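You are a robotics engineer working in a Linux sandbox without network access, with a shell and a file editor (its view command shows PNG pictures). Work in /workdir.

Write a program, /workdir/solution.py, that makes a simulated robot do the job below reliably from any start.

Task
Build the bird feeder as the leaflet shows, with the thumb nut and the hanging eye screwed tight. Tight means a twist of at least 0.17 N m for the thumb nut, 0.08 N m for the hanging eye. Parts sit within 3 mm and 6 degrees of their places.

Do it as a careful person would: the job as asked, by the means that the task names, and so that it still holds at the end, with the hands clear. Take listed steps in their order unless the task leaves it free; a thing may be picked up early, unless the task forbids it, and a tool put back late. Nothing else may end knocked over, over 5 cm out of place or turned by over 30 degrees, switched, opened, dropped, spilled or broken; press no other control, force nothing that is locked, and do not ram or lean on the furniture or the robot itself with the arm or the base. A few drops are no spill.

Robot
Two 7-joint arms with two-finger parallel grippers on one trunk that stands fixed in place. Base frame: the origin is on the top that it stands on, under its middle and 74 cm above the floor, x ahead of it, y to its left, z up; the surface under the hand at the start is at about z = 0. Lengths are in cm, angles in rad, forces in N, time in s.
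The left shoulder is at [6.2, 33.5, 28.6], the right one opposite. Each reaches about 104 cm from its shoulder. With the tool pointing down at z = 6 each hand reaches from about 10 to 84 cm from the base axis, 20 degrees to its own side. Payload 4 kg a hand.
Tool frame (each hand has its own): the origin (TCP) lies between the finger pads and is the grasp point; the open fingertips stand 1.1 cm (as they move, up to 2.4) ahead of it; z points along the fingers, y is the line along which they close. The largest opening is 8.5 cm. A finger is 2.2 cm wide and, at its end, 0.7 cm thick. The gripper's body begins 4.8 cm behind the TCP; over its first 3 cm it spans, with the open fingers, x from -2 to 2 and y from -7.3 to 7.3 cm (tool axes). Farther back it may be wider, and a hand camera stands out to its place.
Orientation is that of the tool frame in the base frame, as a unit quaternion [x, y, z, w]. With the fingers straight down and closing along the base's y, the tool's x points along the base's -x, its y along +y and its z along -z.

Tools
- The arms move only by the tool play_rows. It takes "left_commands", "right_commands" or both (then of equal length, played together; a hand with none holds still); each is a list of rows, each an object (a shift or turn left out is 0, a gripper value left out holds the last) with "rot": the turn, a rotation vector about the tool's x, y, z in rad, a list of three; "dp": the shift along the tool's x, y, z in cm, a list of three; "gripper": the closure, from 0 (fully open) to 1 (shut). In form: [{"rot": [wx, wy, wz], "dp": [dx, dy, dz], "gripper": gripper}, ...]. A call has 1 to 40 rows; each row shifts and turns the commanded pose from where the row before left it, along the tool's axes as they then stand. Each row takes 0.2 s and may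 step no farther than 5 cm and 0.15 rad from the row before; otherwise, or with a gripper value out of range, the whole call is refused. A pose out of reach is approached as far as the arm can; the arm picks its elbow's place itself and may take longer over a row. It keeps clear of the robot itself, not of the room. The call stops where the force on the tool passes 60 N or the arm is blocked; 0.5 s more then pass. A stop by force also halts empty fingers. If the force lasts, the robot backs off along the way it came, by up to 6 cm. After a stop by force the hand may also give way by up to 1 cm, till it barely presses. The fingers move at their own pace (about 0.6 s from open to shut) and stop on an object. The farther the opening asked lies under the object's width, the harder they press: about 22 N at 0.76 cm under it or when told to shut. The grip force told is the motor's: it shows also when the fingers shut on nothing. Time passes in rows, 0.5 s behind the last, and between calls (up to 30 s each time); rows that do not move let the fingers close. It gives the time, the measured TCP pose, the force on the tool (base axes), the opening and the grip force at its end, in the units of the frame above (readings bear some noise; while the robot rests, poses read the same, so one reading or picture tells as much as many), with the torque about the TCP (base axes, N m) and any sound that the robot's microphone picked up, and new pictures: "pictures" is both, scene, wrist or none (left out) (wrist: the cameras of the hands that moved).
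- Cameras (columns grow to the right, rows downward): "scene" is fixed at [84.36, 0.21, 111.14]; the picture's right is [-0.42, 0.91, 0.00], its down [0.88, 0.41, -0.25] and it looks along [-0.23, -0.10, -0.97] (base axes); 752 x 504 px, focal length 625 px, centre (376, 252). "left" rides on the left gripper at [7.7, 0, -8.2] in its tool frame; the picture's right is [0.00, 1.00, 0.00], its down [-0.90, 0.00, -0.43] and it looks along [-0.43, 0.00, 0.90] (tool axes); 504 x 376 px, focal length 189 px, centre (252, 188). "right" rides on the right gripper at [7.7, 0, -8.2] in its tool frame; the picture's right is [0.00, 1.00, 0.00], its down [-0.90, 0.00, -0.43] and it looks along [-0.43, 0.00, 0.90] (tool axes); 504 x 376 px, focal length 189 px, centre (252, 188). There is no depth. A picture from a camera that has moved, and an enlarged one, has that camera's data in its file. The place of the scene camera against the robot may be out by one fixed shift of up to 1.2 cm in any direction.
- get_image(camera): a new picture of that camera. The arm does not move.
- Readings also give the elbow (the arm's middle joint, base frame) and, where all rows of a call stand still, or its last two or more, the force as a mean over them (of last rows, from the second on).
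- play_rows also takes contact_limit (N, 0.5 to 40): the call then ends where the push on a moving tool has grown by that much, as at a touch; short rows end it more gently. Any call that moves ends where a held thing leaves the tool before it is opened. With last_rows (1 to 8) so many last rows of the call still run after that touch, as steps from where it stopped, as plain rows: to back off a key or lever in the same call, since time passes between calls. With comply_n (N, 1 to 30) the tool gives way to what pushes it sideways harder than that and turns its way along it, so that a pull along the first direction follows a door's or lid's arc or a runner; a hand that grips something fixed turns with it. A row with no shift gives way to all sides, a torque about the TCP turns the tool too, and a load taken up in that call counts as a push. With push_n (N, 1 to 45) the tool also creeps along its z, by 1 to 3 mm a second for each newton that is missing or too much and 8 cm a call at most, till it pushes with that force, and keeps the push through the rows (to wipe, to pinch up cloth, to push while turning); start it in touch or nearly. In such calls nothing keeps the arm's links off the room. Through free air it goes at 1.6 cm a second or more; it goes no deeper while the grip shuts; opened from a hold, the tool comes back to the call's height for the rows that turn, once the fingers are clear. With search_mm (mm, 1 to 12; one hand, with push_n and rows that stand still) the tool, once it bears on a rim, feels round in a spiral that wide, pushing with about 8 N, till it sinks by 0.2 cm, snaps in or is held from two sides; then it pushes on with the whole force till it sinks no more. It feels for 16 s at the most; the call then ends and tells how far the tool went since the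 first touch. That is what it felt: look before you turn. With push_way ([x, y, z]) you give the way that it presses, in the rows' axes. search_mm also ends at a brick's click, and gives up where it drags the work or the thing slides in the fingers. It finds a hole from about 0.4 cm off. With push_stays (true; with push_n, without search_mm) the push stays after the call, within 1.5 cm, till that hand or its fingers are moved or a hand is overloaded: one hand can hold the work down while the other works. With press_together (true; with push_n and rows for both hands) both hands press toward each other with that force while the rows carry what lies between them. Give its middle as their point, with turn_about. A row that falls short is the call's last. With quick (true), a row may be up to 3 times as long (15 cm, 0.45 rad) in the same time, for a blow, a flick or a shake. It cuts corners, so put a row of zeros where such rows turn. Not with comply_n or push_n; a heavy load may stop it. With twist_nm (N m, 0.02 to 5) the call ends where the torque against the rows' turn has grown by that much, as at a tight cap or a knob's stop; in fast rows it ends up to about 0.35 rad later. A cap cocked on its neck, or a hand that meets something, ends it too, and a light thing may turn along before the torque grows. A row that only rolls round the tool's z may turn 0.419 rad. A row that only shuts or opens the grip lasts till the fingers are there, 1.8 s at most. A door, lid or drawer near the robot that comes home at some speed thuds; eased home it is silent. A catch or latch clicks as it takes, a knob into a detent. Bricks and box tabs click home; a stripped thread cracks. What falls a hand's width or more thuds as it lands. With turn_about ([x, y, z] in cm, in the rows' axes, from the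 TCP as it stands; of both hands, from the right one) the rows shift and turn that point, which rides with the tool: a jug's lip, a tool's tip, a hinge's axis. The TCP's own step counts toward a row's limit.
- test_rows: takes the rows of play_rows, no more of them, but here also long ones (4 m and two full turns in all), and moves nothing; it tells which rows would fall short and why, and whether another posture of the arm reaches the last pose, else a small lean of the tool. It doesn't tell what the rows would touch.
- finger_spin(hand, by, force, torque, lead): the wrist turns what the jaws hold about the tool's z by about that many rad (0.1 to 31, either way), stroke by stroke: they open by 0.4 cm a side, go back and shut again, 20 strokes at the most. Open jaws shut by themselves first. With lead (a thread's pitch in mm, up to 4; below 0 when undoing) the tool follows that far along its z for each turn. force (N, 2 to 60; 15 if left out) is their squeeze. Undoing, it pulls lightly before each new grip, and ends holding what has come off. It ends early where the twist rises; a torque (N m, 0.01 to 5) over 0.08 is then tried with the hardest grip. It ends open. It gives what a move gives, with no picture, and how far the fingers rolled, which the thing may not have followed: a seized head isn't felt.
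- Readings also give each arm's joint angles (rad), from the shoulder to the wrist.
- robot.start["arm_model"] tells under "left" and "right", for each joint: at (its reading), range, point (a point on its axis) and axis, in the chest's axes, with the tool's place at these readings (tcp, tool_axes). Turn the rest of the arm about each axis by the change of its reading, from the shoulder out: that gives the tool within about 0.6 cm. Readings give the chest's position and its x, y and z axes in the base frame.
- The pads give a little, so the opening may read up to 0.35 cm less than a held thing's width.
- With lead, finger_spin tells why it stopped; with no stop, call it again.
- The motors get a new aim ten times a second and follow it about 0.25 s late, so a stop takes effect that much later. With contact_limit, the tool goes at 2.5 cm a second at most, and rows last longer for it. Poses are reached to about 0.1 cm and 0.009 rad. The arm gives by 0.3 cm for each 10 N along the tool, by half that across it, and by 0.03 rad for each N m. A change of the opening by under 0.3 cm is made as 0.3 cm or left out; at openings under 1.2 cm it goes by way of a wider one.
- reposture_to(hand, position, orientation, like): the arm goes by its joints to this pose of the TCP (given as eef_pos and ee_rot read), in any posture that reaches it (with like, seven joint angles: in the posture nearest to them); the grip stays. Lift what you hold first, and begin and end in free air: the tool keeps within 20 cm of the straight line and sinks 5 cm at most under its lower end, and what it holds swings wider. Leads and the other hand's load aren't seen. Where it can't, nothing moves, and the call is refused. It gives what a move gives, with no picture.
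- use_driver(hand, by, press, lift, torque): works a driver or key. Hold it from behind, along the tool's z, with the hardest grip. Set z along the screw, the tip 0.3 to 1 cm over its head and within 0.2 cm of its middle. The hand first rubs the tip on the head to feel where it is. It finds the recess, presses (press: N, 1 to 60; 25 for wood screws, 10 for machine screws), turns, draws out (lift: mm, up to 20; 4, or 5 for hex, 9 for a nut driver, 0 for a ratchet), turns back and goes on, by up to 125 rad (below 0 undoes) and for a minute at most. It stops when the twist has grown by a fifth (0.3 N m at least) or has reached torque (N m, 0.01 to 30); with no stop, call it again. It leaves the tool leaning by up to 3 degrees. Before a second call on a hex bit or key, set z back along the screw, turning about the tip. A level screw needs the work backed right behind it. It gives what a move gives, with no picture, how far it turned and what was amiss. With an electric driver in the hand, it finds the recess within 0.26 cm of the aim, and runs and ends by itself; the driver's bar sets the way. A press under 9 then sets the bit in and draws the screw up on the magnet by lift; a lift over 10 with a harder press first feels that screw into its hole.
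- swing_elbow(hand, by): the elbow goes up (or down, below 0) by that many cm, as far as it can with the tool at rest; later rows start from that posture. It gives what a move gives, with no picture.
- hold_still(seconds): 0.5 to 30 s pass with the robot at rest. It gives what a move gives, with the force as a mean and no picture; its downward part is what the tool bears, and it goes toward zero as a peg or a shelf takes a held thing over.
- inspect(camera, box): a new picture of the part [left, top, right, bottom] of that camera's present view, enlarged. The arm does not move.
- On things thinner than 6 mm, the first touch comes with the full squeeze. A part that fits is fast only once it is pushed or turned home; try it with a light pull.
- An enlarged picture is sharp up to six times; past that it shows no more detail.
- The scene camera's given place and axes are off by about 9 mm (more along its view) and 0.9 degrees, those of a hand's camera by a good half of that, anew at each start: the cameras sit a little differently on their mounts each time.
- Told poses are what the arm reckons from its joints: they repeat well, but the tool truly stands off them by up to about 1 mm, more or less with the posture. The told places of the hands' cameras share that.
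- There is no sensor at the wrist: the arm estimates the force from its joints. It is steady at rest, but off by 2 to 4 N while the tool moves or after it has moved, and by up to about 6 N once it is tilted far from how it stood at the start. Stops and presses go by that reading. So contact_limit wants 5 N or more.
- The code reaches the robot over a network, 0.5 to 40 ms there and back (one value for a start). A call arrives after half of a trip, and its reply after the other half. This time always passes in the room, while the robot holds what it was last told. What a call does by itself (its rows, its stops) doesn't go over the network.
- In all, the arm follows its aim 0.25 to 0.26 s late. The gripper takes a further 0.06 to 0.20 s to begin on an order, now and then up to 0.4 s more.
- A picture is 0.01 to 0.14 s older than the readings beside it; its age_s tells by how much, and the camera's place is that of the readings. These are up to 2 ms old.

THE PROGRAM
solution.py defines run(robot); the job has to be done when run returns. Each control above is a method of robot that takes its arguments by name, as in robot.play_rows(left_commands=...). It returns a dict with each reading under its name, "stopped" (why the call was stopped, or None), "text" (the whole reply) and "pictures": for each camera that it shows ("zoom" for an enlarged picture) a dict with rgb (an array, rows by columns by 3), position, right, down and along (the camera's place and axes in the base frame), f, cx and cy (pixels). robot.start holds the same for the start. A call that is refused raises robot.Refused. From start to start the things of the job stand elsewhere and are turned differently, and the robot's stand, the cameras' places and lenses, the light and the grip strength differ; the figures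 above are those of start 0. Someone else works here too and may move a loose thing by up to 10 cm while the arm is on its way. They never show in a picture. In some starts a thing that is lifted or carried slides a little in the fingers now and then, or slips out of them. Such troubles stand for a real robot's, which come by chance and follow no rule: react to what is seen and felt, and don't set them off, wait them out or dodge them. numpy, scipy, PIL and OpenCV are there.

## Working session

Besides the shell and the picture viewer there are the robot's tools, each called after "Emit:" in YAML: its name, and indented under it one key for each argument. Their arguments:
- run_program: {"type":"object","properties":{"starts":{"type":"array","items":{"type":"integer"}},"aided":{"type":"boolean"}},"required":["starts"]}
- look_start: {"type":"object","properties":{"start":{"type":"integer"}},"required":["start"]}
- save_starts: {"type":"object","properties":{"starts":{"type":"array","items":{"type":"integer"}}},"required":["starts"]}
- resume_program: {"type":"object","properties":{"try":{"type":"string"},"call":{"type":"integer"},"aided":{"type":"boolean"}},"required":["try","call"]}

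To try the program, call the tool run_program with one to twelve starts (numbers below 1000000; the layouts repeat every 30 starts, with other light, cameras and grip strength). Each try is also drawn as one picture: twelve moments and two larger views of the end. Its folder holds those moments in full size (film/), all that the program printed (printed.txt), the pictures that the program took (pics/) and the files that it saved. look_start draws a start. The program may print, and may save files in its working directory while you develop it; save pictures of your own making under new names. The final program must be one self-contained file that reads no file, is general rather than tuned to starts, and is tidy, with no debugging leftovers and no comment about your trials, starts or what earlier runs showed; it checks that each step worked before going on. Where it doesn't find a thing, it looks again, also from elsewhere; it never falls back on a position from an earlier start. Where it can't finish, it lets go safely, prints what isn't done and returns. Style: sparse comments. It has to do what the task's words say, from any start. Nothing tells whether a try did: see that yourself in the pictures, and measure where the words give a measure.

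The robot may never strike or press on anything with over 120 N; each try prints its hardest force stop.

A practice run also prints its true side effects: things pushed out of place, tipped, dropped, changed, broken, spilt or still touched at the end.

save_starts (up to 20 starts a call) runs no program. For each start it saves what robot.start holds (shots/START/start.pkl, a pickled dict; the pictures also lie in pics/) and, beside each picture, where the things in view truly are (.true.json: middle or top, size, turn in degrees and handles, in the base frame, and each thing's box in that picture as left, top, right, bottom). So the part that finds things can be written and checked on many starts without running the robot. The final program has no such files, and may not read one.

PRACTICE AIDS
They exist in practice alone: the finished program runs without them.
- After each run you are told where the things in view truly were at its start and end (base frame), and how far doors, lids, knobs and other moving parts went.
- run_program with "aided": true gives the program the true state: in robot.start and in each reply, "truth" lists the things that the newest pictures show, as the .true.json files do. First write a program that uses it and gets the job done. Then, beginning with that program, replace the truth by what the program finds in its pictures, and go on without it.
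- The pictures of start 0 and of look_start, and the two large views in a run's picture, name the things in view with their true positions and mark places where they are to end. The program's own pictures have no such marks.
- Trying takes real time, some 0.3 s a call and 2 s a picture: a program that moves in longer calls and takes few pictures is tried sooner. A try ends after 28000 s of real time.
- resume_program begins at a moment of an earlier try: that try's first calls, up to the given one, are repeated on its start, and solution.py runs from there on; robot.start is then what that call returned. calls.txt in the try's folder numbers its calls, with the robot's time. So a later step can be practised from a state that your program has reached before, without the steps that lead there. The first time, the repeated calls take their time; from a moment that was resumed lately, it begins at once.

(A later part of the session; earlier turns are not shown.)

```bash
cd /workdir && cat dev/f_spot.py dev/f_see.py
```

```text
# ---------------------------------------------------------------- spotting things

# Green, orange and blank spots on the leaflet: across from its middle, and up its face.
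LEAFLET_SPOTS = (
    [(-15, 20.7), (-5, 20.3), (2.6, 19.8), (7.6, 19.8), (12.6, 19.8), (17.6, 19.8), (15, 23.1), (-17, 10.8), (-13.4, 10.8),
     (-5.1, 14.8), (4.8, 10.6), (15, 10.8), (5, 2.3), (12.1, 4.4), (18.1, 4.4)],
    [(15, 15), (5, 6.3), (13.8, 4.4), (16.4, 4.4), (15.1, 5.7), (15.1, 3.1)],
    [(x, t) for x in (-19, -10, 0, 10, 19) for t in (15, 24)] + [(x, t) for x in (-10, 0) for t in (2, 6, 11)] + [(-19, 5)])


def find_leaflet(view, known):
    """The leaflet's pose by the colours of its pictures, and how well they fit."""
    spots = [vec(0, -9.7, 0) + np.array(group) @ [(1, 0, 0), unit((0, 13.2, 26.5))] for group in LEAFLET_SPOTS]
    green, orange = view.tint("green"), view.tint("orange")
    blank = np.clip(5 * (view.smooth / view.white).min(2) - 2.5, 0, 1) * (1 - np.maximum(green, orange))
    hidden, unknown = view.covered(known, 4), (0.2, 0.2, 0.7)
    maps = [np.where(hidden, value, image).astype(np.float32) for image, value in zip((green, orange, blank), unknown)]

    def scores(places, yaw):
        found = []
        for group, image, value in zip(spots, blurred, unknown):
            points = places[:, None] + group @ rot_z(yaw).T
            found.append(np.where(view.shows(points), view.sample(image, view.project(points)), value).mean(1))
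        return (0.65 * found[0] + 0.35 * found[1]) * found[2]

    best = (0.0, vec(45, 0, 0), 0.0)
    for reach, step, swing, turns in ((90, 1.5, PI, 61), (3, 0.4, 0.15, 15), (0.6, 0.15, 0.03, 7)):
        _, place, middle = best
        grid = np.arange(-reach, reach + 0.01, step)
        places = place + np.stack(np.meshgrid(grid, grid, [0]), -1).reshape(-1, 3)
        places = places[(np.abs(places[:, 0] - 45) < 50) & view.shows(places + 10 * UP, -100)]
        blurred = [cv2.GaussianBlur(image, (0, 0), np.clip(0.5 * step * view.scale(place), 1, 5)) for image in maps]
        best = (0.0, place, middle)
        for yaw in middle + np.linspace(-swing, swing, turns):
            facing = places[(view.frame.p - places) @ (rot_z(yaw) @ vec(0, -2, 1)) > 0]
            if len(facing):
                score = scores(facing, yaw)
                best = max(best, (score.max(), facing[score.argmax()], yaw), key=lambda entry: entry[0])
    return Pose(best[1], rot_z(best[2])), best[0]


def outlines(image, faint):
    """Edges as doubled angles, so that a slope counts alike either way."""
    dx, dy = (np.atleast_3d(cv2.Sobel(image, cv2.CV_32F, *order, scale=1 / 8)) for order in ((1, 0), (0, 1)))
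    xx, yy, xy = (dx * dx).sum(2), (dy * dy).sum(2), (dx * dy).sum(2)
    return np.dstack([xx - yy, 2 * xy]) / (xx + yy + faint ** 2)[..., None]


def colour_of(view, tint):
    """Steel also shows as anything grey that is much darker or lighter than the table."""
    if tint != "steel":
        return view.tint(tint)
    ratio = np.log((view.smooth + 4) / (view.white + 4))
    light = ratio.mean(2) - np.log(cv2.medianBlur(view.rgb, 61).mean(2) + 4) + np.log(view.white.mean() + 4)
    stark = np.clip(np.maximum(light / 0.08, -light / 0.25) - 1, 0, 1) * np.clip(10 * (ratio[..., 2] - ratio[..., 0]) + 1, 0, 1)
    return np.maximum(view.tint(tint), stark) * (1 - view.tint("green"))


def resting(kind, tilt, yaw, floor=0.0):
    """The pose of a thing at rest with its middle over the origin."""
    R = rot_z(yaw) @ rot_x(tilt * DEG)
    return Pose(vec(*-(R @ BOUNDS[kind][0])[:2], floor - (tilt and (SKINS[kind] @ R.T)[:, 2].min())), R)


@functools.cache
def rests(kind):
    poses = []
    for tilt in RESTS[kind]:
        upright = tilt % 180 == 0
        span = 1 if upright and kind in ROUND + ("base",) else 180 if upright or kind in ("ring", "tube") else 360
        poses += [resting(kind, tilt, yaw * DEG) for yaw in range(0, span, 5 if kind == "holder" else 10 if kind == "perch" else 15)]
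    return poses


class Matcher:
    """Slides the silhouettes of things over the part of a picture round a point."""

    def __init__(self, view, kind, centre, reach, known):
        self.kind, self.centre = kind, centre
        size = np.linalg.norm(PAINTED[kind] - BOUNDS[kind][0], axis=2).max() + 1.5
        self.scale = 4 if size > 6 else 8
        self.patch = view.patch(centre, size + reach, self.scale)
        self.canvas = view.patch(centre, size, self.scale)
        covered, colour = self.patch.covered(known, 1), colour_of(self.patch, TINT_OF[kind])
        edges = outlines(self.patch.smooth, 0.02 * view.white.mean())
        for thing in known:
            if thing.kind in ("base", "holder") and thing.distance(centre[None], size + reach)[0] < size + reach:
                lines = np.zeros(covered.shape, np.uint8)
                x, y = np.rint(self.patch.project(thing.pose @ seen_edges(self.patch, thing, [], 1000)[0])).astype(int).T
                lines[y, x] = 1
                edges[grown(lines, 2) > 0] = 0
        self.maps = np.dstack([np.where(covered, 0.3, colour), colour * ~covered, edges]).astype(np.float32)

    def scores(self, pose):
        inside = self.canvas.silhouette(pose @ PAINTED[self.kind])
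        round_it = grown(inside, 4) - grown(inside, 1)
        edges = outlines(cv2.GaussianBlur(inside.astype(np.float32), (0, 0), 0.8), 1.0)
        pattern = np.dstack([inside / inside.sum(), -0.7 * round_it / round_it.sum(), edges / np.linalg.norm(edges, axis=2).sum()])
        return cv2.matchTemplate(self.maps, pattern.astype(np.float32), cv2.TM_CCORR) / 2

    def best(self, poses):
        """For each pose, its score and where it fits best."""
        found = []
        for pose in poses:
            middle = pose @ BOUNDS[self.kind][0]
            pose = pose.shifted(self.patch.on_level(self.patch.middle, middle[2]) - middle)
            scores = self.scores(pose)
            _, score, _, corner = cv2.minMaxLoc(scores)
            there = self.patch.on_level(self.patch.middle + corner - (vec(*scores.shape) - 1) / 2, middle[2])
            found.append((score, pose.shifted(there - pose @ BOUNDS[self.kind][0])))
        return found


def alike(things, kind):
    """The things that could be taken for a kind by their colour."""
    return [thing for thing in things if TINT_OF.get(thing.kind, TINT_OF[kind]) == TINT_OF[kind]]


def attitudes(kind):
    """Turns of a thing that cover all the ways it can look, about 20 degrees apart."""
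    count = {"perch": 100, "eye": 100, "ring": 200, "tube": 200}.get(kind, 300)
    heights = 1 - (np.arange(count // 2 if kind in ("ring", "tube") else count) + 0.5) * 2 / count
    return [rot_z(2.39996 * k) @ rot_x(math.acos(z)) @ rot_z(roll)
            for k, z in enumerate(heights) for roll in np.arange(1 if kind in ROUND else 9) * PI / 9]


def locate(views, kind, point, reach, known, hunches=()):
    """Fits a thing that may lie any way at all round a point, from views of it from several sides."""
    fits = (fit_shape(views, kind, pose, vec(0.15, 0.15, 0.25, 0.02, 0.02, 0.2), others=known) for pose in hunches)
    best = max((fit for fit in fits if fit.count > 80), key=lambda fit: fit.support, default=Fit(Pose(point)))
    LOG('hunch', kind, round(best.support, 2), best.count, best.pose.p.round(2), round(best.pose.tilt / DEG))
    if best.support > 0.6:
        return best
    middle, eyes = BOUNDS[kind][0], np.array([view.frame.p for view in views])
    poses = [Pose(point - R @ middle, R) for R in attitudes(kind)]
    guesses = []
    for matches in zip(*(Matcher(view, kind, point, reach, alike(known, kind)).best(poses) for view in views)):
        for pair in itertools.combinations(range(len(views)), 2):
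            rays = unit([matches[k][1] @ middle - eyes[k] for k in pair])
            square = np.eye(3) - rays[:, :, None] * rays[:, None]
            centre = np.linalg.solve(square.sum(0) + 1e-3 * np.eye(3), np.einsum("nij,nj->i", square, eyes[list(pair)]) + 1e-3 * point)
            miss = np.linalg.norm(np.einsum("nij,nj->ni", square, centre - eyes[list(pair)]), axis=1).sum()
            R = matches[0][1].R
            guesses.append((sum(matches[k][0] for k in pair) - 0.3 * max(0, miss - 0.3), Pose(centre - R @ middle, R)))
    tried, spread = [], vec(0.2, 0.2, 0.25, 0.12, 0.12, 0.12)
    for score, pose in sorted(guesses, key=lambda entry: -entry[0]):
        if len(tried) < 8 and best.support < 0.8 and all(pose.apart(other, 2) > 0.9 for other in tried):
            tried.append(pose)
            fit = fit_shape(views, kind, pose, spread, others=known, count=200)
            fit = fit_shape(views, kind, fit.pose, spread / 2, others=known)
            LOG('locate', kind, round(score, 2), round(fit.support, 2), fit.count, (fit.pose @ middle).round(1), round(fit.pose.tilt / DEG))
            taken = any(other.kind == kind and norm(other.centre - fit.pose @ middle) < 1.2 for other in known)
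            if fit.count > 80 and fit.support > best.support + 0.02 and not taken:
                best = fit
    return best


def blobs(view, kind, known):
    """Patches of a thing's colour on the table that no known thing accounts for: their middles and half sizes."""
    mask = ((colour_of(view, TINT_OF[kind]) > 0.5) & ~view.covered(known, 2)).astype(np.uint8)
    mask = cv2.morphologyEx(cv2.morphologyEx(mask, cv2.MORPH_CLOSE, np.ones((3, 3))), cv2.MORPH_OPEN, np.ones((3, 3)))
    _, _, stats, middles = cv2.connectedComponentsWithStats(mask)
    least, most = {"base": (40, 600), "holder": (30, 400), "roof": (20, 300), "tube": (5, 200), "ring": (4, 200)}.get(kind, (1.2, 100))
    for (_, _, width, height, area), middle in zip(stats[1:], middles[1:]):
        point = view.on_level(middle, 1.5)
        scale = view.scale(point)
        if -25 < point[0] < 100 and abs(point[1]) < 95 and least < area / scale ** 2 < most and max(width, height) < 40 * scale:
            yield point, np.clip(max(width, height) / scale / 2, 1.5, 10)


def on_table(view, thing, known):
    """Whether what shows round a thing is mostly bare table."""
    radius = np.linalg.norm(PAINTED[thing.kind] - BOUNDS[thing.kind][0], axis=2).max()
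    patch = view.patch(thing.centre, radius + 3, 3)
    inside = patch.silhouette(thing.pose @ FACETS[thing.kind])
    round_it = (grown(inside, 7) > grown(inside, 2)) & ~patch.covered(known, 2)
    ratio = np.log((patch.smooth[round_it] + 4) / (view.white + 4))
    return round_it.sum() < 40 or np.mean((np.ptp(ratio, axis=1) < 0.09) & (ratio.mean(1) > -0.35)) > 0.55


def best_turn(view, thing):
    """The turn of the base at which its sockets show best."""
    points, ways, painted = seen_edges(view, thing, [], 600)

    def score(pose):
        pixels, normals, _ = edge_motion(view, pose @ points, ways @ pose.R.T, thing.centre)
        return view.edge_profiles(pixels, normals, 2, thing.kind, painted)[1].max(1)[on_sockets].mean()

    on_sockets = np.abs(np.hypot(*points[:, :2].T) - SOCKET_RADIUS) < 1
    poses = [thing.pose @ Pose(R=rot_z(angle * DEG)) for angle in range(-45, 45, 2)]
    return max(poses, key=score) if on_sockets.any() else thing.pose


# ---------------------------------------------------------------- fitting shapes to pictures

def grown(mask, pixels):
    return cv2.dilate(mask, cv2.getStructuringElement(cv2.MORPH_ELLIPSE, (2 * pixels + 1,) * 2))


class View:
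    """A picture with its camera; error corrects the camera's told place, white is the table's colour in it."""

    def __init__(self, picture, error=None, white=(190, 180, 165), hand=None, balls=()):
        self.rgb = np.asarray(picture["rgb"])
        axes = np.column_stack([picture["right"], picture["down"], picture["along"]])
        self.told = Pose(picture["position"], Rotation.from_matrix(axes).as_matrix())
        self.frame = self.told @ (error or Pose())
        self.f, self.middle = float(picture["f"]), vec(picture["cx"], picture["cy"]) - 0.5
        self.size = vec(*self.rgb.shape[1::-1])
        self.white, self.hand, self.balls, self.tints = np.array(white, np.float32), hand, balls, {}
        self.smooth = cv2.GaussianBlur(self.rgb.astype(np.float32), (0, 0), 0.8)

    def tint(self, name):
        """How well each pixel has a colour, from 0 to 1."""
        if name not in self.tints:
            r, g, b = np.moveaxis(np.log((self.smooth + 4) / (self.white + 4)), 2, 0)
            hue, reach, least = TINTS[name]
            off = np.abs(wrap(np.arctan2(b - g, r - g) / DEG - hue, 360))
            fitting = np.clip(2.5 - 2 * off / reach, 0, 1) * np.clip(np.hypot(r - g, b - g) / least - 0.5, 0, 1)
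            self.tints[name] = fitting.astype(np.float32)
        return self.tints[name]

    def project(self, points):
        c = self.frame.local(points)
        return self.f * c[..., :2] / np.maximum(c[..., 2:], 1e-3) + self.middle

    def rays(self, pixels):
        flat = (np.asarray(pixels, float) - self.middle) / self.f
        return np.concatenate([flat, np.ones_like(flat[..., :1])], -1) @ self.frame.R.T

    def on_level(self, pixels, z):
        rays = self.rays(pixels)
        return self.frame.p + rays * (z - self.frame.p[2]) / np.minimum(rays[..., 2:], -1e-3)

    def scale(self, point):
        """Pixels to the centimetre at a point."""
        return self.f / max(self.frame.local(point)[2], 1.0)

    def shows(self, points, border=2):
        pixels = self.project(points)
        return (pixels > border).all(-1) & (pixels < self.size - 1 - border).all(-1) & (self.frame.local(points)[..., 2] > 1)

    def sample(self, image, pixels):
        pixels = np.asarray(pixels, np.float32)
        return cv2.remap(image, pixels[..., 0], pixels[..., 1], cv2.INTER_LINEAR, borderMode=cv2.BORDER_REPLICATE)

    def unhidden(self, points, things):
        """Which points have a free line to the camera."""
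        to_eye = self.frame.p - points
        length = np.linalg.norm(to_eye, axis=1)
        free, gone = np.ones(len(points), bool), np.full(len(points), 0.08)
        for centre, radius in self.balls:
            share = np.clip(((centre - points) * to_eye).sum(1) / length ** 2, 0, 1)
            free &= np.linalg.norm(points + share[:, None] * to_eye - centre, axis=1) > radius
        if self.hand and length.max(initial=0) > 18:
            free &= (length < 18) | (self.sample(self.hand_mask, self.project(points)[None])[0] == 0)
        live = np.flatnonzero(free)
        things = [thing for thing in things if thing.kind != "tube" or not thing.fitted]
        while len(live):
            here = points[live] + to_eye[live] * (gone[live] / length[live])[:, None]
            within = 1.5 + gone[live].min() / 4
            distance = np.min([np.full(len(live), within)] + [thing.distance(here, within) for thing in things], 0)
            if self.hand:
                distance = np.minimum(distance, distance_to(self.hand[1], self.hand[0].local(here), within + 0.1) - 0.06)
            free[live[distance < -0.015]] = False
            gone[live] += np.maximum(distance, 0.07 + 0.05 * gone[live])
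            live = live[free[live] & (gone[live] < length[live] - 2)]
        return free

    def patch(self, centre, radius, scale):
        """The view turned straight at a point, with so many pixels to the centimetre there."""
        along, size = unit(centre - self.frame.p), 2 * round(radius * scale) + 1
        right = unit(np.cross(self.frame.R[:, 1], along))
        patch = View({"rgb": np.zeros((size, size, 3), np.uint8), "position": self.frame.p, "right": right,
                      "down": np.cross(along, right), "along": along, "f": scale * norm(centre - self.frame.p),
                      "cx": size / 2, "cy": size / 2}, None, self.white, self.hand, self.balls)
        points = self.frame.p + 100 * patch.rays(np.dstack(np.meshgrid(np.arange(size), np.arange(size))))
        source = cv2.GaussianBlur(self.rgb.astype(np.float32), (0, 0), max(0.5, 0.7 * self.scale(centre) / scale))
        patch.smooth = np.where(self.shows(points, 0)[..., None], self.sample(source, self.project(points)), self.white)
        patch.rgb = patch.smooth.astype(np.uint8)
        return patch

    def silhouette(self, facets):
        mask = np.zeros(self.rgb.shape[:2], np.uint8)
        corners = self.project(facets[(self.frame.local(facets)[..., 2] > 1).all(1)])
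        for quad in np.rint(8 * corners[(corners.max(1) > 0).all(1) & (corners.min(1) < self.size).all(1)]).astype(np.int32):
            cv2.fillConvexPoly(mask, quad, 1, shift=3)
        return mask

    def hand_mask(self):
        facets = np.vstack([self.hand[0] @ solid.facets() for solid in self.hand[1]])
        return grown(self.silhouette(facets), min(math.ceil(0.012 * self.f), 15))

    def covered(self, things, margin):
        """The pixels that known things or the robot take up."""
        mask = self.silhouette(np.vstack([thing.pose @ FACETS[thing.kind] for thing in things] + [np.zeros((0, 4, 3))]))
        if self.hand:
            mask |= self.hand_mask
        for centre, radius in self.balls:
            if self.frame.local(centre)[2] > radius:
                cv2.circle(mask, np.rint(self.project(centre)).astype(int), round(radius * self.scale(centre)), 1, -1)
        return grown(mask, margin) > 0

    def edge_profiles(self, pixels, normals, reach, kind, painted):
        """The slope of colour along each outward normal, from -reach to reach, and how like the thing's edge it is."""
        steps = np.arange(-reach - 0.5, reach + 1)[None, :, None] * normals[:, None]
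        along = normals[:, None, ::-1] * vec(1, -1)
        colours = sum(self.sample(self.smooth, pixels[:, None] + steps + k * along) for k in (-2.0, 0.0, 2.0)) / 3
        slope = np.linalg.norm(np.diff(colours, axis=1), axis=2)
        clear = slope / (slope + 0.3 * np.sqrt(20 + colours.mean(2)[:, 1:] + colours.mean(2)[:, :-1]))
        if kind not in ("tube", "eye"):
            tint = self.sample(self.tint(TINT_OF[kind]), pixels[:, None] + steps[:, 1:] - 3 * normals[:, None])
            clear *= 1 - 0.65 * painted[:, None] * (1 - tint)
        return slope, clear


def seen_edges(view, thing, others, count):
    """Edge points of a thing that a view shows, in the thing's frame, their directions, and which are painted."""
    eye, spacing = thing.pose.local(view.frame.p), max(4 / view.scale(thing.centre), 0.06)
    found = [solid.edges(eye, spacing) for solid in SOLIDS[thing.kind]]
    points, ways, outs = (np.concatenate(part) for part in zip(*found))
    painted = np.repeat([solid.painted for solid in SOLIDS[thing.kind]], [len(edges[0]) for edges in found])
    ways *= np.where((np.cross(ways, points - eye) * outs).sum(1, keepdims=True) < 0, -1, 1)
    keep = np.flatnonzero(view.shows(thing.pose @ points, 4))
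    keep = keep[np.linspace(0, len(keep) - 1, min(len(keep), 2 * count)).astype(int)]
    keep = keep[view.unhidden(thing.pose @ points[keep], [thing] * (thing.kind != "tube") + others)]
    return points[keep], ways[keep], painted[keep]


def edge_motion(view, points, ways, centre):
    """Pixels and normals of edge points, and their motion across the edge with a shift and a turn about centre."""
    pixels = view.project(points)
    along = unit(view.project(points + 0.01 * ways) - pixels)
    normals = along[:, ::-1] * vec(1, -1)
    c = view.frame.local(points)
    slope = view.f / c[:, 2:] * np.column_stack([normals, -(normals * c[:, :2]).sum(1) / c[:, 2]]) @ view.frame.R.T
    return pixels, normals, np.hstack([slope, np.cross(points - centre, slope)])


def strongest_edges(view, pixels, normals, width, kind, painted):
    """The offset of the likeliest edge from each pixel, and how clear it is (0 to 1)."""
    reach = math.ceil(2.5 * width) + 1
    slope, clear = view.edge_profiles(pixels, normals, reach, kind, painted)
    offsets = np.arange(-reach + 1, reach)
    left, middle, right = slope[:, :-2], slope[:, 1:-1], slope[:, 2:]
    clear = clear[:, 1:-1] * (middle >= left) * (middle > right)
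    best = np.argmax(clear ** 2 * np.exp(-0.5 * (offsets / width) ** 2), 1)
    rows = np.arange(len(best))
    a, b, c = left[rows, best], middle[rows, best], right[rows, best]
    return offsets[best] + np.clip(0.5 * (a - c) / np.minimum(a - 2 * b + c, -1e-6), -0.5, 0.5), clear[rows, best]


@dataclass
class Fit:
    pose: Pose
    support: float = 0.0
    count: int = 0
    centre: np.ndarray = None
    information: np.ndarray = field(default_factory=lambda: np.zeros((6, 6)))


def fit_shape(views, kind, pose, spread, axes=np.eye(3), others=(), centre=None, search=True, count=350):
    """Fits a thing to the edges in pictures. spread: its doubt in shift and turn along axes, about centre."""
    centre = pose @ BOUNDS[kind][0] if centre is None else centre
    basis = np.kron(np.eye(2), axes) * spread
    others = [thing for thing in others if thing.kind != "trunk"]
    x = np.zeros(6)

    def posed(x):
        twist = basis @ x
        return pose.turned(twist[3:], centre).shifted(twist[:3])

    def in_views(x, edges):
        now, pivot = posed(x), centre + (basis @ x)[:3]
        for view, (points, ways, painted) in zip(views, edges):
            if len(points):
                pixels, normals, motion = edge_motion(view, now @ points, ways @ now.R.T, pivot)
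                yield view, pixels, normals, painted, motion @ basis

    random = np.random.default_rng(0)
    for size in (1.0, 0.3) if search else ():
        edges = [seen_edges(view, Thing(kind, posed(x)), others, count // 2) for view in views]
        profiles = []
        for view, pixels, normals, painted, motion in in_views(x, edges):
            typical = np.median(np.linalg.norm(motion, axis=1)) * size
            reach = int(np.clip(3.5 * typical, 5, 120))
            clear = view.edge_profiles(pixels, normals, reach, kind, painted)[1]
            profiles.append((clear.astype(np.float32), motion, reach, typical))
        if not profiles:
            return Fit(pose)
        mean, scatter = np.zeros(6), np.eye(6) * size ** 2
        for blur in (0.14, 0.1, 0.07, 0.04):
            trials = np.vstack([mean, random.multivariate_normal(mean, scatter * 1.5, 1500)])
            score = -0.002 * ((x + trials) ** 2).sum(1)
            for clear, motion, reach, typical in profiles:
                soft = cv2.dilate(clear, np.ones((1, 1 + 2 * int(blur * typical)), np.uint8))
                soft = cv2.GaussianBlur(soft, (0, 1), max(0.6, blur * typical / 2))
                index = np.clip(np.rint(trials @ motion.T).astype(int) + reach, 0, 2 * reach)
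                score += soft[np.arange(len(soft)), index].sum(1) / sum(len(p[0]) for p in profiles)
            elite = trials[np.argsort(-score)[:25]]
            mean, scatter = elite[:3].mean(0), np.cov(elite.T) + np.eye(6) * (blur * size / 3) ** 2
        x = x + mean
    for width, fresh in ((4, True), (2.5, False), (1.5, True), (1.2, False)):
        if fresh:
            edges = [seen_edges(view, Thing(kind, posed(x)), others, count) for view in views]
        found = []
        for view, pixels, normals, painted, motion in in_views(x, edges):
            coarse = max(1.0, view.scale(centre) * (0.055 if kind == "nut" else 0.028))
            offsets, clear = strongest_edges(view, pixels, normals, width * coarse, kind, painted)
            found.append((offsets / coarse, clear, motion / coarse))
        if not found:
            return Fit(pose)
        offsets, clear, motion = (np.concatenate(part) for part in zip(*found))
        step = np.zeros(6)
        for _ in range(6):
            weight = 0.3 * clear ** 2 / (1 + ((offsets - motion @ step) / (0.6 * width)) ** 2) ** 2
            normal = motion.T @ (motion * weight[:, None])
            step = np.linalg.solve(normal + np.eye(6), motion.T @ (weight * offsets) - x)
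        x = x + step
    support = np.mean(np.clip(clear / 0.55, 0, 1) ** 2 * (np.abs(offsets - motion @ step) < 1.3))
    back = np.linalg.inv(basis)
    return Fit(posed(x), float(support), len(offsets), centre + (basis @ x)[:3], back.T @ normal @ back)


def lens_error_from(sightings, pose):
    """The camera's offset on its mount that makes the fits of one fixed thing agree. sightings: (told camera, fit)."""
    arm_noise = np.diag([0.04] * 3 + [0.0008] * 3) ** 2
    terms = []
    for told, used, fit in sightings:
        lever = np.eye(6)
        lever[:3, 3:] = np.cross(fit.centre - told.p, np.eye(3))
        doubt = np.linalg.inv(fit.information + 1e-6 * np.eye(6)) + lever @ arm_noise @ lever.T
        terms.append((told, used.inverse(), fit, np.linalg.inv(np.linalg.cholesky(doubt))))

    def unpack(x):
        return Pose(x[:3], turn(x[3:6])), Pose(pose.p + x[6:9], turn(x[9:]) @ pose.R)

    def misfit(x):
        error, true = unpack(x)
        out = [x[:3] / 0.5, x[3:6] / 0.012, [true.p[2] / 0.1], true.R[:2, 2] / 0.002]
        for told, back, fit, weights in terms:
            moved = told @ error @ back
            seen = moved @ fit.pose
            pivot = fit.pose.local(fit.centre)
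            out.append(weights @ np.concatenate([seen @ pivot - true @ pivot, rotvec_of(seen.R @ true.R.T)]))
        return np.concatenate(out)

    result = least_squares(misfit, np.zeros(12), loss="soft_l1", f_scale=2.0, x_scale=([0.1] * 3 + [0.002] * 3) * 2)
    return *unpack(result.x), float(np.sqrt(np.mean(result.fun ** 2)))
```

```bash
cd /workdir && ls runs | tail -12; grep -n -v "^   hop\|^   lower\|^   hold" runs/036_start14/log.txt | sed -n 1,200p | cut -c1-200 | tail -90; cat dev/d_parts.py
```

```text
035_start29
035_start6
035_start7
035_start9
036_start0
036_start10
036_start12
036_start14
036_start15
036_start17
036_start18
036_start5
76:   confirm scene perch 0.37 0.03 [ 52. -22.   0.] 0 True #58
77:   confirm scene perch 0.36 0.25 [ 51.2 -22.4   0. ] 0 True #58
78:   confirm scene perch 0.38 0.33 [ 58.2 -16.    0. ] 0 True #59
79:   confirm scene perch 0.38 0.25 [ 58.1 -16.1  -0. ] 0 True #59
80:   confirm scene perch 0.48 0.33 [ 52.  -22.3   0. ] 0 True #60
81:   confirm scene perch 0.47 0.29 [ 51.1 -21.5  -0. ] 0 True #60
82:   confirm scene perch 0.37 0.02 [ 51.9 -22.2   0. ] 0 True #60
83:   confirm scene perch 0.37 0.26 [ 51.  -22.3   0. ] 0 True #60
84:   gone scene perch 0.29 [-0.12 -0.33  0.01] #62
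85:   gone scene perch 0.03 [-0.12 -0.18  0.01] #63
86:   spots perch [(0.35, 26.0, -12.0), (0.46, 54.0, -19.0), (0.32, 41.0, 12.0), (0.58, 61.0, -27.0), (0.45, 57.0, -16.0), (0.7, 67.0, -34.0), (0.42, 52.0, 6.0), (0.42, 59.0, -14.0), (0.74, 72.0, -39.
87:   confirm scene perch 0.78 0.91 [ 70.1 -35.9   0.3] 86 True #64
88:   confirm scene perch 0.79 0.9 [ 63.1 -32.9   0.3] 86 True #65
89:   confirm scene perch 0.62 0.29 [ 61.3 -27.5   0. ] 0 True #66
90:   confirm scene perch 0.57 0.23 [ 61.1 -27.6  -0. ] 0 True #66
91:   confirm scene perch 0.54 0.06 [ 60.7 -27.4   0. ] 0 True #66
92:   confirm scene perch 0.46 0.29 [ 52.4 -20.2   0. ] 0 True #67
93:   confirm scene perch 0.44 0.26 [ 54.7 -19.5   0. ] 0 True #67
94:   confirm scene perch 0.35 0.19 [ 53.8 -19.5   0. ] 0 True #67
95:   confirm scene perch 0.35 0.22 [ 54.3 -19.1  -0. ] 0 True #67
96:   confirm scene perch 0.43 0.21 [ 56.4 -17.6  -0. ] 0 True #68
97:   confirm scene perch 0.43 0.32 [ 55.1 -17.5   0. ] 0 True #68
98:   confirm scene perch 0.34 0.08 [ 56.8 -16.9   0. ] 0 True #68
99:   confirm scene perch 0.32 0.17 [ 56.7 -16.8   0. ] 0 True #68
100:   confirm scene perch 0.3 0.64 [ 58.2 -21.7   0.3] 86 True #68
101:   confirm scene perch 0.3 0.2 [ 57.6 -20.7   1.5] 86 True #68
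102:   spots perch [] #68
103:   spots perch [(0.42, 59.0, -14.0), (0.45, 57.0, -16.0), (0.47, 52.0, -21.0), (0.4, 51.0, -22.0)] #68
104:   confirm scene perch 0.46 0.32 [ 51.3 -21.3   0. ] 0 True #69
105:   confirm scene perch 0.46 0.38 [ 52.  -22.2  -0. ] 0 True #69
106:   confirm scene perch 0.36 0.25 [ 51.2 -22.5   0. ] 0 True #69
107:   confirm scene perch 0.34 0.13 [ 51.9 -22.    0. ] 0 True #69
108:   confirm scene perch 0.33 0.84 [ 54.4 -25.6   0.3] 86 True #69
109:   confirm scene perch 0.33 0.23 [ 53.7 -24.6   1.5] 86 True #69
110:   TAKE perch right [ 36. -20.   4.] False 1.0 147.6 #69
111:   loose perch 0.95 385 [-0.06  0.02 -0.08] #72
112:   loose perch 0.98 411 [-0.01 -0.03 -0.08] #73
113:   closed 4.98 0.97 [ 0.01 -0.04  0.09] #74
115:   -- call 136 t 173.4 #75
116:   base 0.89 [-0.027  0.061 -0.045] #77
118:   base 0.86 [-0.003 -0.005 -0.033] #79
121:   after 0.94 [-0.06  0.07 -0.03] 0.1 t 189.7 #81
122:   -- call 150 t 189.7 #81
123:   TAKE perch right [ 72. -39.   1.] False 1.0 189.7 #82
124:   loose perch 0.87 329 [-0.02 -0.08 -0.03] #85
125:   loose perch 0.96 439 [-0.03  0.01 -0.03] #86
126:   closed 5.02 0.88 [ 0.01 -0.1   0.03] #87
128:   -- call 164 t 205.3 #88
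129:   LAY [32.  1.  0.] 86 #88
131:   -- call 175 t 217.7 #92
132:   TAKE perch right [33. -3.  1.] False 1.0 217.7 #93
133:   loose perch 0.96 343 [ 0.02 -0.01 -0.08] #96
134:   loose perch 0.93 398 [-0.02  0.04 -0.11] #97
135:   closed 5.02 0.9 [-0.04  0.03  0.08] #98
137:   -- call 189 t 229.3 #99
138:   LAY [33. -3.  0.] 0 #99
140:   -- call 201 t 242.8 #104
141:   TAKE perch right [33. -3.  4.] False 1.0 242.8 #105
142:   loose perch 0.94 404 [ 0.03 -0.06 -0.07] #108
143:   loose perch 0.98 413 [-0.    0.01 -0.06] #109
144:   closed 4.98 0.98 [ 0.01 -0.06  0.07] #110
146:   -- call 215 t 255.4 #111
147:   base 0.86 [-0.001  0.107 -0.013] #113
149:   base 0.85 [-0.009  0.005 -0.015] #115
152:   after 0.92 [ 0.02 -0.04 -0.02] 0.1 t 270.0 #117
153:   -- call 230 t 270.0 #117
154:   TAKE perch right [ 67. -34.   1.] False 1.0 270.0 #118
155:   loose perch 0.8 392 [ 0.    0.06 -0.11] #121
156:   loose perch 0.83 407 [ 0.01 -0.02 -0.09] #122
157:   closed 5.02 0.79 [0.02 0.01 0.07] #123
159:   -- call 244 t 284.2 #124
160:   LAY [33. -3.  0.] 0 #124
162:   -- call 255 t 299.6 #128
163:   TAKE perch right [33. -3.  4.] False 1.0 299.6 #129
164:   loose perch 0.93 398 [ 0.04 -0.11 -0.08] #132
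165:   loose perch 0.8 413 [ 0.02  0.01 -0.12] #133
166:   closed 5.02 0.73 [ 0.03 -0.07  0.04] #134
168:   -- call 269 t 313.4 #135
172:   base 0.84 [-0.097 -0.024 -0.011] #137
174:   base 0.81 [ 0.001 -0.009  0.003] #139
181:   after 0.92 [ 0.02 -0.01 -0.04] 0.3 t 344.5 #143
182:   -- call 296 t 344.5 #143
183:Setback: no way to take the perch is free.
184:   -- call 297 t 344.5 #144
185:Setback: no way to take the perch is free.
186:   -- call 298 t 344.5 #145
187:Setback: no way to take the perch is free.
188:   -- call 299 t 344.5 #146
189:Setback: no way to take the perch is free.
190:Stopped: no way to take the perch is free. Not done: perch, cone, ring, tube, ring, tube, roof, nut, eye
# ---------------------------------------------------------------- the things

FLOOR, BOSS_TOP, ROD_TOP, SOCKET_RADIUS, SOCKET_TOP = 0.8, 1.43, 22.5, 6.2, 2.1
SOCKETS = [Pose(SOCKET_RADIUS * heading(a) + FLOOR * UP, rot_z(a + PI / 2)) for a in PI / 4 + np.arange(4) * PI / 2]


def socket_walls(frame, height):
    walls = []
    for side in (frame, frame @ Pose(R=rot_z(PI))):
        walls += [box(0.75, 1.04, -0.64, 0.64, 0, height, side), box(-0.75, 0.75, 0.35, 0.64, 0, height, side)]
    return walls


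SOLIDS = {
    "base": [Lathe([(0, 0), (7.99, 0), (7.99, 1.65), (7.55, 1.65), (7.55, FLOOR), (2.5, FLOOR), (2.39, BOSS_TOP), (0, BOSS_TOP)]),
             Lathe([(0, BOSS_TOP), (0.3, BOSS_TOP), (0.3, ROD_TOP - 0.15), (0.2, ROD_TOP), (0, ROD_TOP)], painted=False)]
    + [wall for socket in SOCKETS for wall in socket_walls(socket, SOCKET_TOP - FLOOR)],
    "perch": [Lathe([(0, -2.5), (0.5, -2.5), (0.6, -2.4), (0.6, 2.4), (0.5, 2.5), (0, 2.5)], Pose((0, 0, 4.0)) @ ALONG_X),
              box(-0.69, 0.69, -0.29, 0.29, 0, 3.5)],
    "cone": [Lathe([(0.37, 0), (2.05, 0), (2.05, 0.3), (0.9, 1.5), (0.9, 2.78), (0.37, 2.78)])],
    "ring": [Lathe([(2.55, 0), (2.95, 0), (2.95, 3.18), (2.55, 3.18), (2.55, 2.5), (2.19, 2.5), (2.19, 0.7), (2.55, 0.7)])],
    "tube": [cylinder(2.5, 0, 5.47, bore=2.18)],
    "roof": [Lathe([(0.37, 0.72), (5.5, 0.72), (5.5, 0.92), (1.18, 2.65), (1.18, 4.58), (0.37, 4.58)])],
    "nut": [Lathe([(0.33, 0), (0.8, 0), (0.8, 0.5), (1.26, 0.5), (1.26, 1.5), (0.33, 1.5)])],
    "eye": [Lathe([(0.415, 0), (0.95, 0), (1, 0.05), (1, 1.39), (0.9, 1.5), (0, 1.5), (0, 0.7), (0.33, 0.7), (0.33, 0.085)]),
            torus(1.07, 0.28, Pose((0, 0, 2.57), rot_x(PI / 2)))],
    "holder": [box(-3, 3, -9.5, 9.5, 0, 1.2)]
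    + [wall for y in (-7.5, -2.5, 2.5, 7.5) for wall in socket_walls(Pose((0, y, 1.2)), 1.0)],
    "leaflet": [Prism([(-9.7, 0), (9.7, 0), (9.7, 26.5), (3.5, 26.5)], -21, 21, ALONG_X)],
    "trunk": [cylinder(5.5, 0, 11), cylinder(4.5, 0, 150, Pose((-7.5, 0, 0))), box(-70, -7.5, -1, 1, 0, 150)],
}
SKINS = {kind: np.vstack([s.skin(0.8) for s in solids]) for kind, solids in SOLIDS.items() if kind not in ("leaflet", "trunk")}
FACETS = {kind: np.vstack([s.facets() for s in solids]) for kind, solids in SOLIDS.items()}
PAINTED = {kind: np.vstack([s.facets() for s in solids if s.painted]) for kind, solids in SOLIDS.items()}
COUNTS = {"base": 1, "leaflet": 1, "holder": 1, "roof": 1, "ring": 2, "perch": 4, "cone": 1, "nut": 1, "tube": 2, "eye": 1}
FIXTURES = ("base", "leaflet", "holder")
# The holder's sockets, and the heights at which a part may stand on it.
HOLDER_SOCKETS, LEDGES = (-7.5, -2.5, 2.5, 7.5), (1.2, 2.2)
# The tilts about its x, in degrees, at which a thing can rest.
RESTS = {"base": (0,), "holder": (0,), "perch": (0, 86), "cone": (0, 115, 180), "ring": (0, 90), "tube": (0, 90),
         "roof": (0, 140, 180), "nut": (0, 90, 180), "eye": (0, 108)}
# Colours against the table's: hue and its reach in degrees, and the least depth of colour.
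TINTS = {"green": (205, 32, 0.08), "yellow": (-77, 12, 0.25), "wood": (-54, 11, 0.08), "orange": (-32, 14, 0.2),
         "blue": (139, 20, 0.035), "steel": (115, 30, 0.03)}
TINT_OF = {"base": "green", "ring": "green", "cone": "yellow", "nut": "yellow", "perch": "wood", "holder": "wood",
           "roof": "orange", "tube": "blue", "eye": "steel"}
ROUND = ("cone", "ring", "tube", "roof", "nut")
SCREWED = ("nut", "eye")
DISH = SOLIDS["base"][0].skin(2.0)
BOUNDS = {kind: (solids[0].centre, max(norm(s.centre - solids[0].centre) + s.radius for s in solids))
          for kind, solids in SOLIDS.items()}


@dataclass(eq=False)
class Thing:
    kind: str
    pose: Pose
    doubt: float = 0.0
    fitted: bool = False

    @property
    def centre(self):
        return self.pose @ BOUNDS[self.kind][0]

    @property
    def level(self):
        return abs(self.pose.R[2, 2]) > 0.995

    def distance(self, points, within):
        distance = np.full(len(points), float(within))
        near = np.flatnonzero(((points - self.centre) ** 2).sum(1) < (BOUNDS[self.kind][1] + max(within, 0)) ** 2)
        if len(near):
            distance[near] = distance_to(SOLIDS[self.kind], self.pose.local(points[near]), within)
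        return distance


@dataclass(eq=False)
class Seat:
    """Where a part belongs, in the base's frame, and how deep it goes in there."""
    kind: str
    pose: Pose
    depth: float


STEPS = [[Seat("perch", socket, SOCKET_TOP - FLOOR) for socket in SOCKETS]] + [
    [Seat(kind, Pose(z * UP), depth)] for kind, z, depth in (
        ("cone", 1.5, 0.0), ("ring", FLOOR, 0.5), ("tube", 3.3, 0.7), ("ring", 8.1, 0.7), ("tube", 10.6, 0.7),
        ("roof", 15.32, 0.7), ("nut", 19.92, 2.58), ("eye", 21.82, 0.68))]
```

```bash
cd /workdir && cat runs/03[3-6]_start*/log.txt | awk '$1=="confirm" && $5>0.6 && $4<0.5 {print}' | sort -k3,3 -k4,4n | cut -c1-110 | head -80
```

```text
   confirm right nut 0.48 0.71 [51.2 23.4  1.2] 90 True #344
   confirm right nut 0.48 0.8 [51.8 21.4  1.2] 90 True #344
   confirm scene perch 0.3 0.62 [ 58.5 -21.5   0.3] 86 True #57
   confirm scene perch 0.3 0.64 [ 58.2 -21.7   0.3] 86 True #68
   confirm scene perch 0.3 0.73 [ 36.8 -13.2   0.3] 86 True #35
   confirm scene perch 0.3 0.84 [38.1 -3.   0.3] 86 True #33
   confirm scene perch 0.3 0.84 [38.1 -3.   0.3] 86 True #33
   confirm scene perch 0.31 0.62 [ 66.8 -20.3   2.2] 0 False #34
   confirm scene perch 0.31 0.83 [ 65.9 -20.3   1.2] 0 True #34
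   confirm scene perch 0.32 0.67 [ 68.7 -13.8   2.2] 0 False #54
   confirm scene perch 0.32 0.67 [ 68.7 -13.9   2.2] 0 False #54
   confirm scene perch 0.32 0.72 [ 68.7 -14.1   1.2] 0 True #54
   confirm scene perch 0.32 0.74 [ 68.7 -14.1   1.2] 0 True #54
   confirm scene perch 0.32 0.74 [ 68.7 -14.4   0. ] 0 True #54
   confirm scene perch 0.32 0.76 [ 68.7 -14.4   0. ] 0 True #54
   confirm scene perch 0.33 0.65 [ 66.8 -20.3   2.2] 0 False #34
   confirm scene perch 0.33 0.68 [ 68.7 -13.8   2.2] 0 False #31
   confirm scene perch 0.33 0.68 [ 68.7 -13.8   2.2] 0 False #49
   confirm scene perch 0.33 0.68 [ 68.7 -13.9   2.2] 0 False #31
   confirm scene perch 0.33 0.7 [ 68.7 -13.9   2.2] 0 False #49
   confirm scene perch 0.33 0.72 [ 68.7 -14.1   1.2] 0 True #31
   confirm scene perch 0.33 0.74 [ 68.7 -14.1   1.2] 0 True #31
   confirm scene perch 0.33 0.75 [ 65.  -20.2   0. ] 0 True #34
   confirm scene perch 0.33 0.75 [ 68.7 -14.4   0. ] 0 True #49
   confirm scene perch 0.33 0.76 [ 68.7 -14.4   0. ] 0 True #49
   confirm scene perch 0.33 0.77 [ 68.7 -14.1   1.2] 0 True #49
   confirm scene perch 0.33 0.77 [ 68.7 -14.1   1.2] 0 True #49
   confirm scene perch 0.33 0.79 [ 68.7 -14.4   0. ] 0 True #31
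   confirm scene perch 0.33 0.8 [ 68.7 -14.4   0. ] 0 True #31
   confirm scene perch 0.33 0.82 [ 65.9 -20.3   1.2] 0 True #34
   confirm scene perch 0.33 0.84 [ 54.4 -25.6   0.3] 86 True #69
   confirm scene perch 0.34 0.64 [ 66.8 -20.3   2.2] 0 False #34
   confirm scene perch 0.34 0.73 [ 65.  -20.2   0. ] 0 True #34
   confirm scene perch 0.34 0.83 [ 65.9 -20.3   1.2] 0 True #34
   confirm right perch 0.35 0.67 [ 60.8 -24.4   0. ] 0 False #61
   confirm right perch 0.35 0.76 [ 61.1 -24.4   2.2] 0 False #61
   confirm right perch 0.35 0.89 [ 61.  -24.4   1.2] 0 True #61
   confirm right perch 0.38 0.73 [ 66.3 -15.3   0. ] 0 False #60
   confirm right perch 0.38 0.77 [ 66.3 -15.3   0. ] 0 False #59
   confirm right perch 0.42 0.75 [ 66.3 -15.3   0. ] 0 False #67
   confirm scene perch 0.42 0.78 [54.6 23.6  2.2] 0 False #33
   confirm scene perch 0.42 0.78 [54.6 23.6  2.2] 0 False #33
   confirm scene perch 0.42 0.79 [54.3 23.5  0. ] 0 True #33
   confirm scene perch 0.42 0.8 [54.2 23.5  0. ] 0 True #33
   confirm scene perch 0.42 0.83 [54.5 23.5  1.2] 0 True #33
   confirm scene perch 0.42 0.83 [54.5 23.6  1.2] 0 True #33
   confirm right perch 0.44 0.74 [ 66.3 -15.3   0. ] 0 False #60
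   confirm right perch 0.44 0.76 [ 66.3 -15.3   0. ] 0 False #60
   confirm right perch 0.44 0.78 [ 66.3 -15.3   0. ] 0 False #59
   confirm right perch 0.44 0.87 [ 66.3 -15.3   0. ] 0 False #67
   confirm left perch 0.45 0.69 [38.  -0.8  0. ] 0 False #62
   confirm left perch 0.45 0.91 [38.1 -1.1  1.2] 0 True #62
   confirm right perch 0.45 0.78 [ 66.3 -15.3   0. ] 0 False #59
   confirm right perch 0.46 0.71 [ 68.5 -14.3   2.2] 0 False #59
   confirm right perch 0.46 0.88 [ 68.7 -14.1   1.2] 0 True #59
   confirm left perch 0.48 0.78 [38.  -1.1  0. ] 0 False #67
   confirm left perch 0.48 0.93 [38.1 -1.2  1.2] 0 True #67
   confirm right perch 0.48 0.61 [ 68.8 -14.    0. ] 0 False #59
   confirm right perch 0.48 0.73 [ 68.5 -14.3   2.2] 0 False #59
   confirm right perch 0.48 0.91 [ 68.6 -14.2   1.2] 0 True #59
   confirm left perch 0.49 0.62 [ 61.  -24.3   1.2] 0 True #70
   confirm right tube 0.31 0.61 [ 58.4 -24.4   2.5] 90 False #316
   confirm right tube 0.31 0.63 [ 58.7 -25.4   4.5] 86 False #399
   confirm right tube 0.31 0.66 [ 58.7 -25.4   4.5] 86 False #316
   confirm right tube 0.32 0.64 [ 58.4 -24.4   2.5] 90 False #484
   confirm left tube 0.42 0.61 [-24.3  30.3   2.5] 90 True #655
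```

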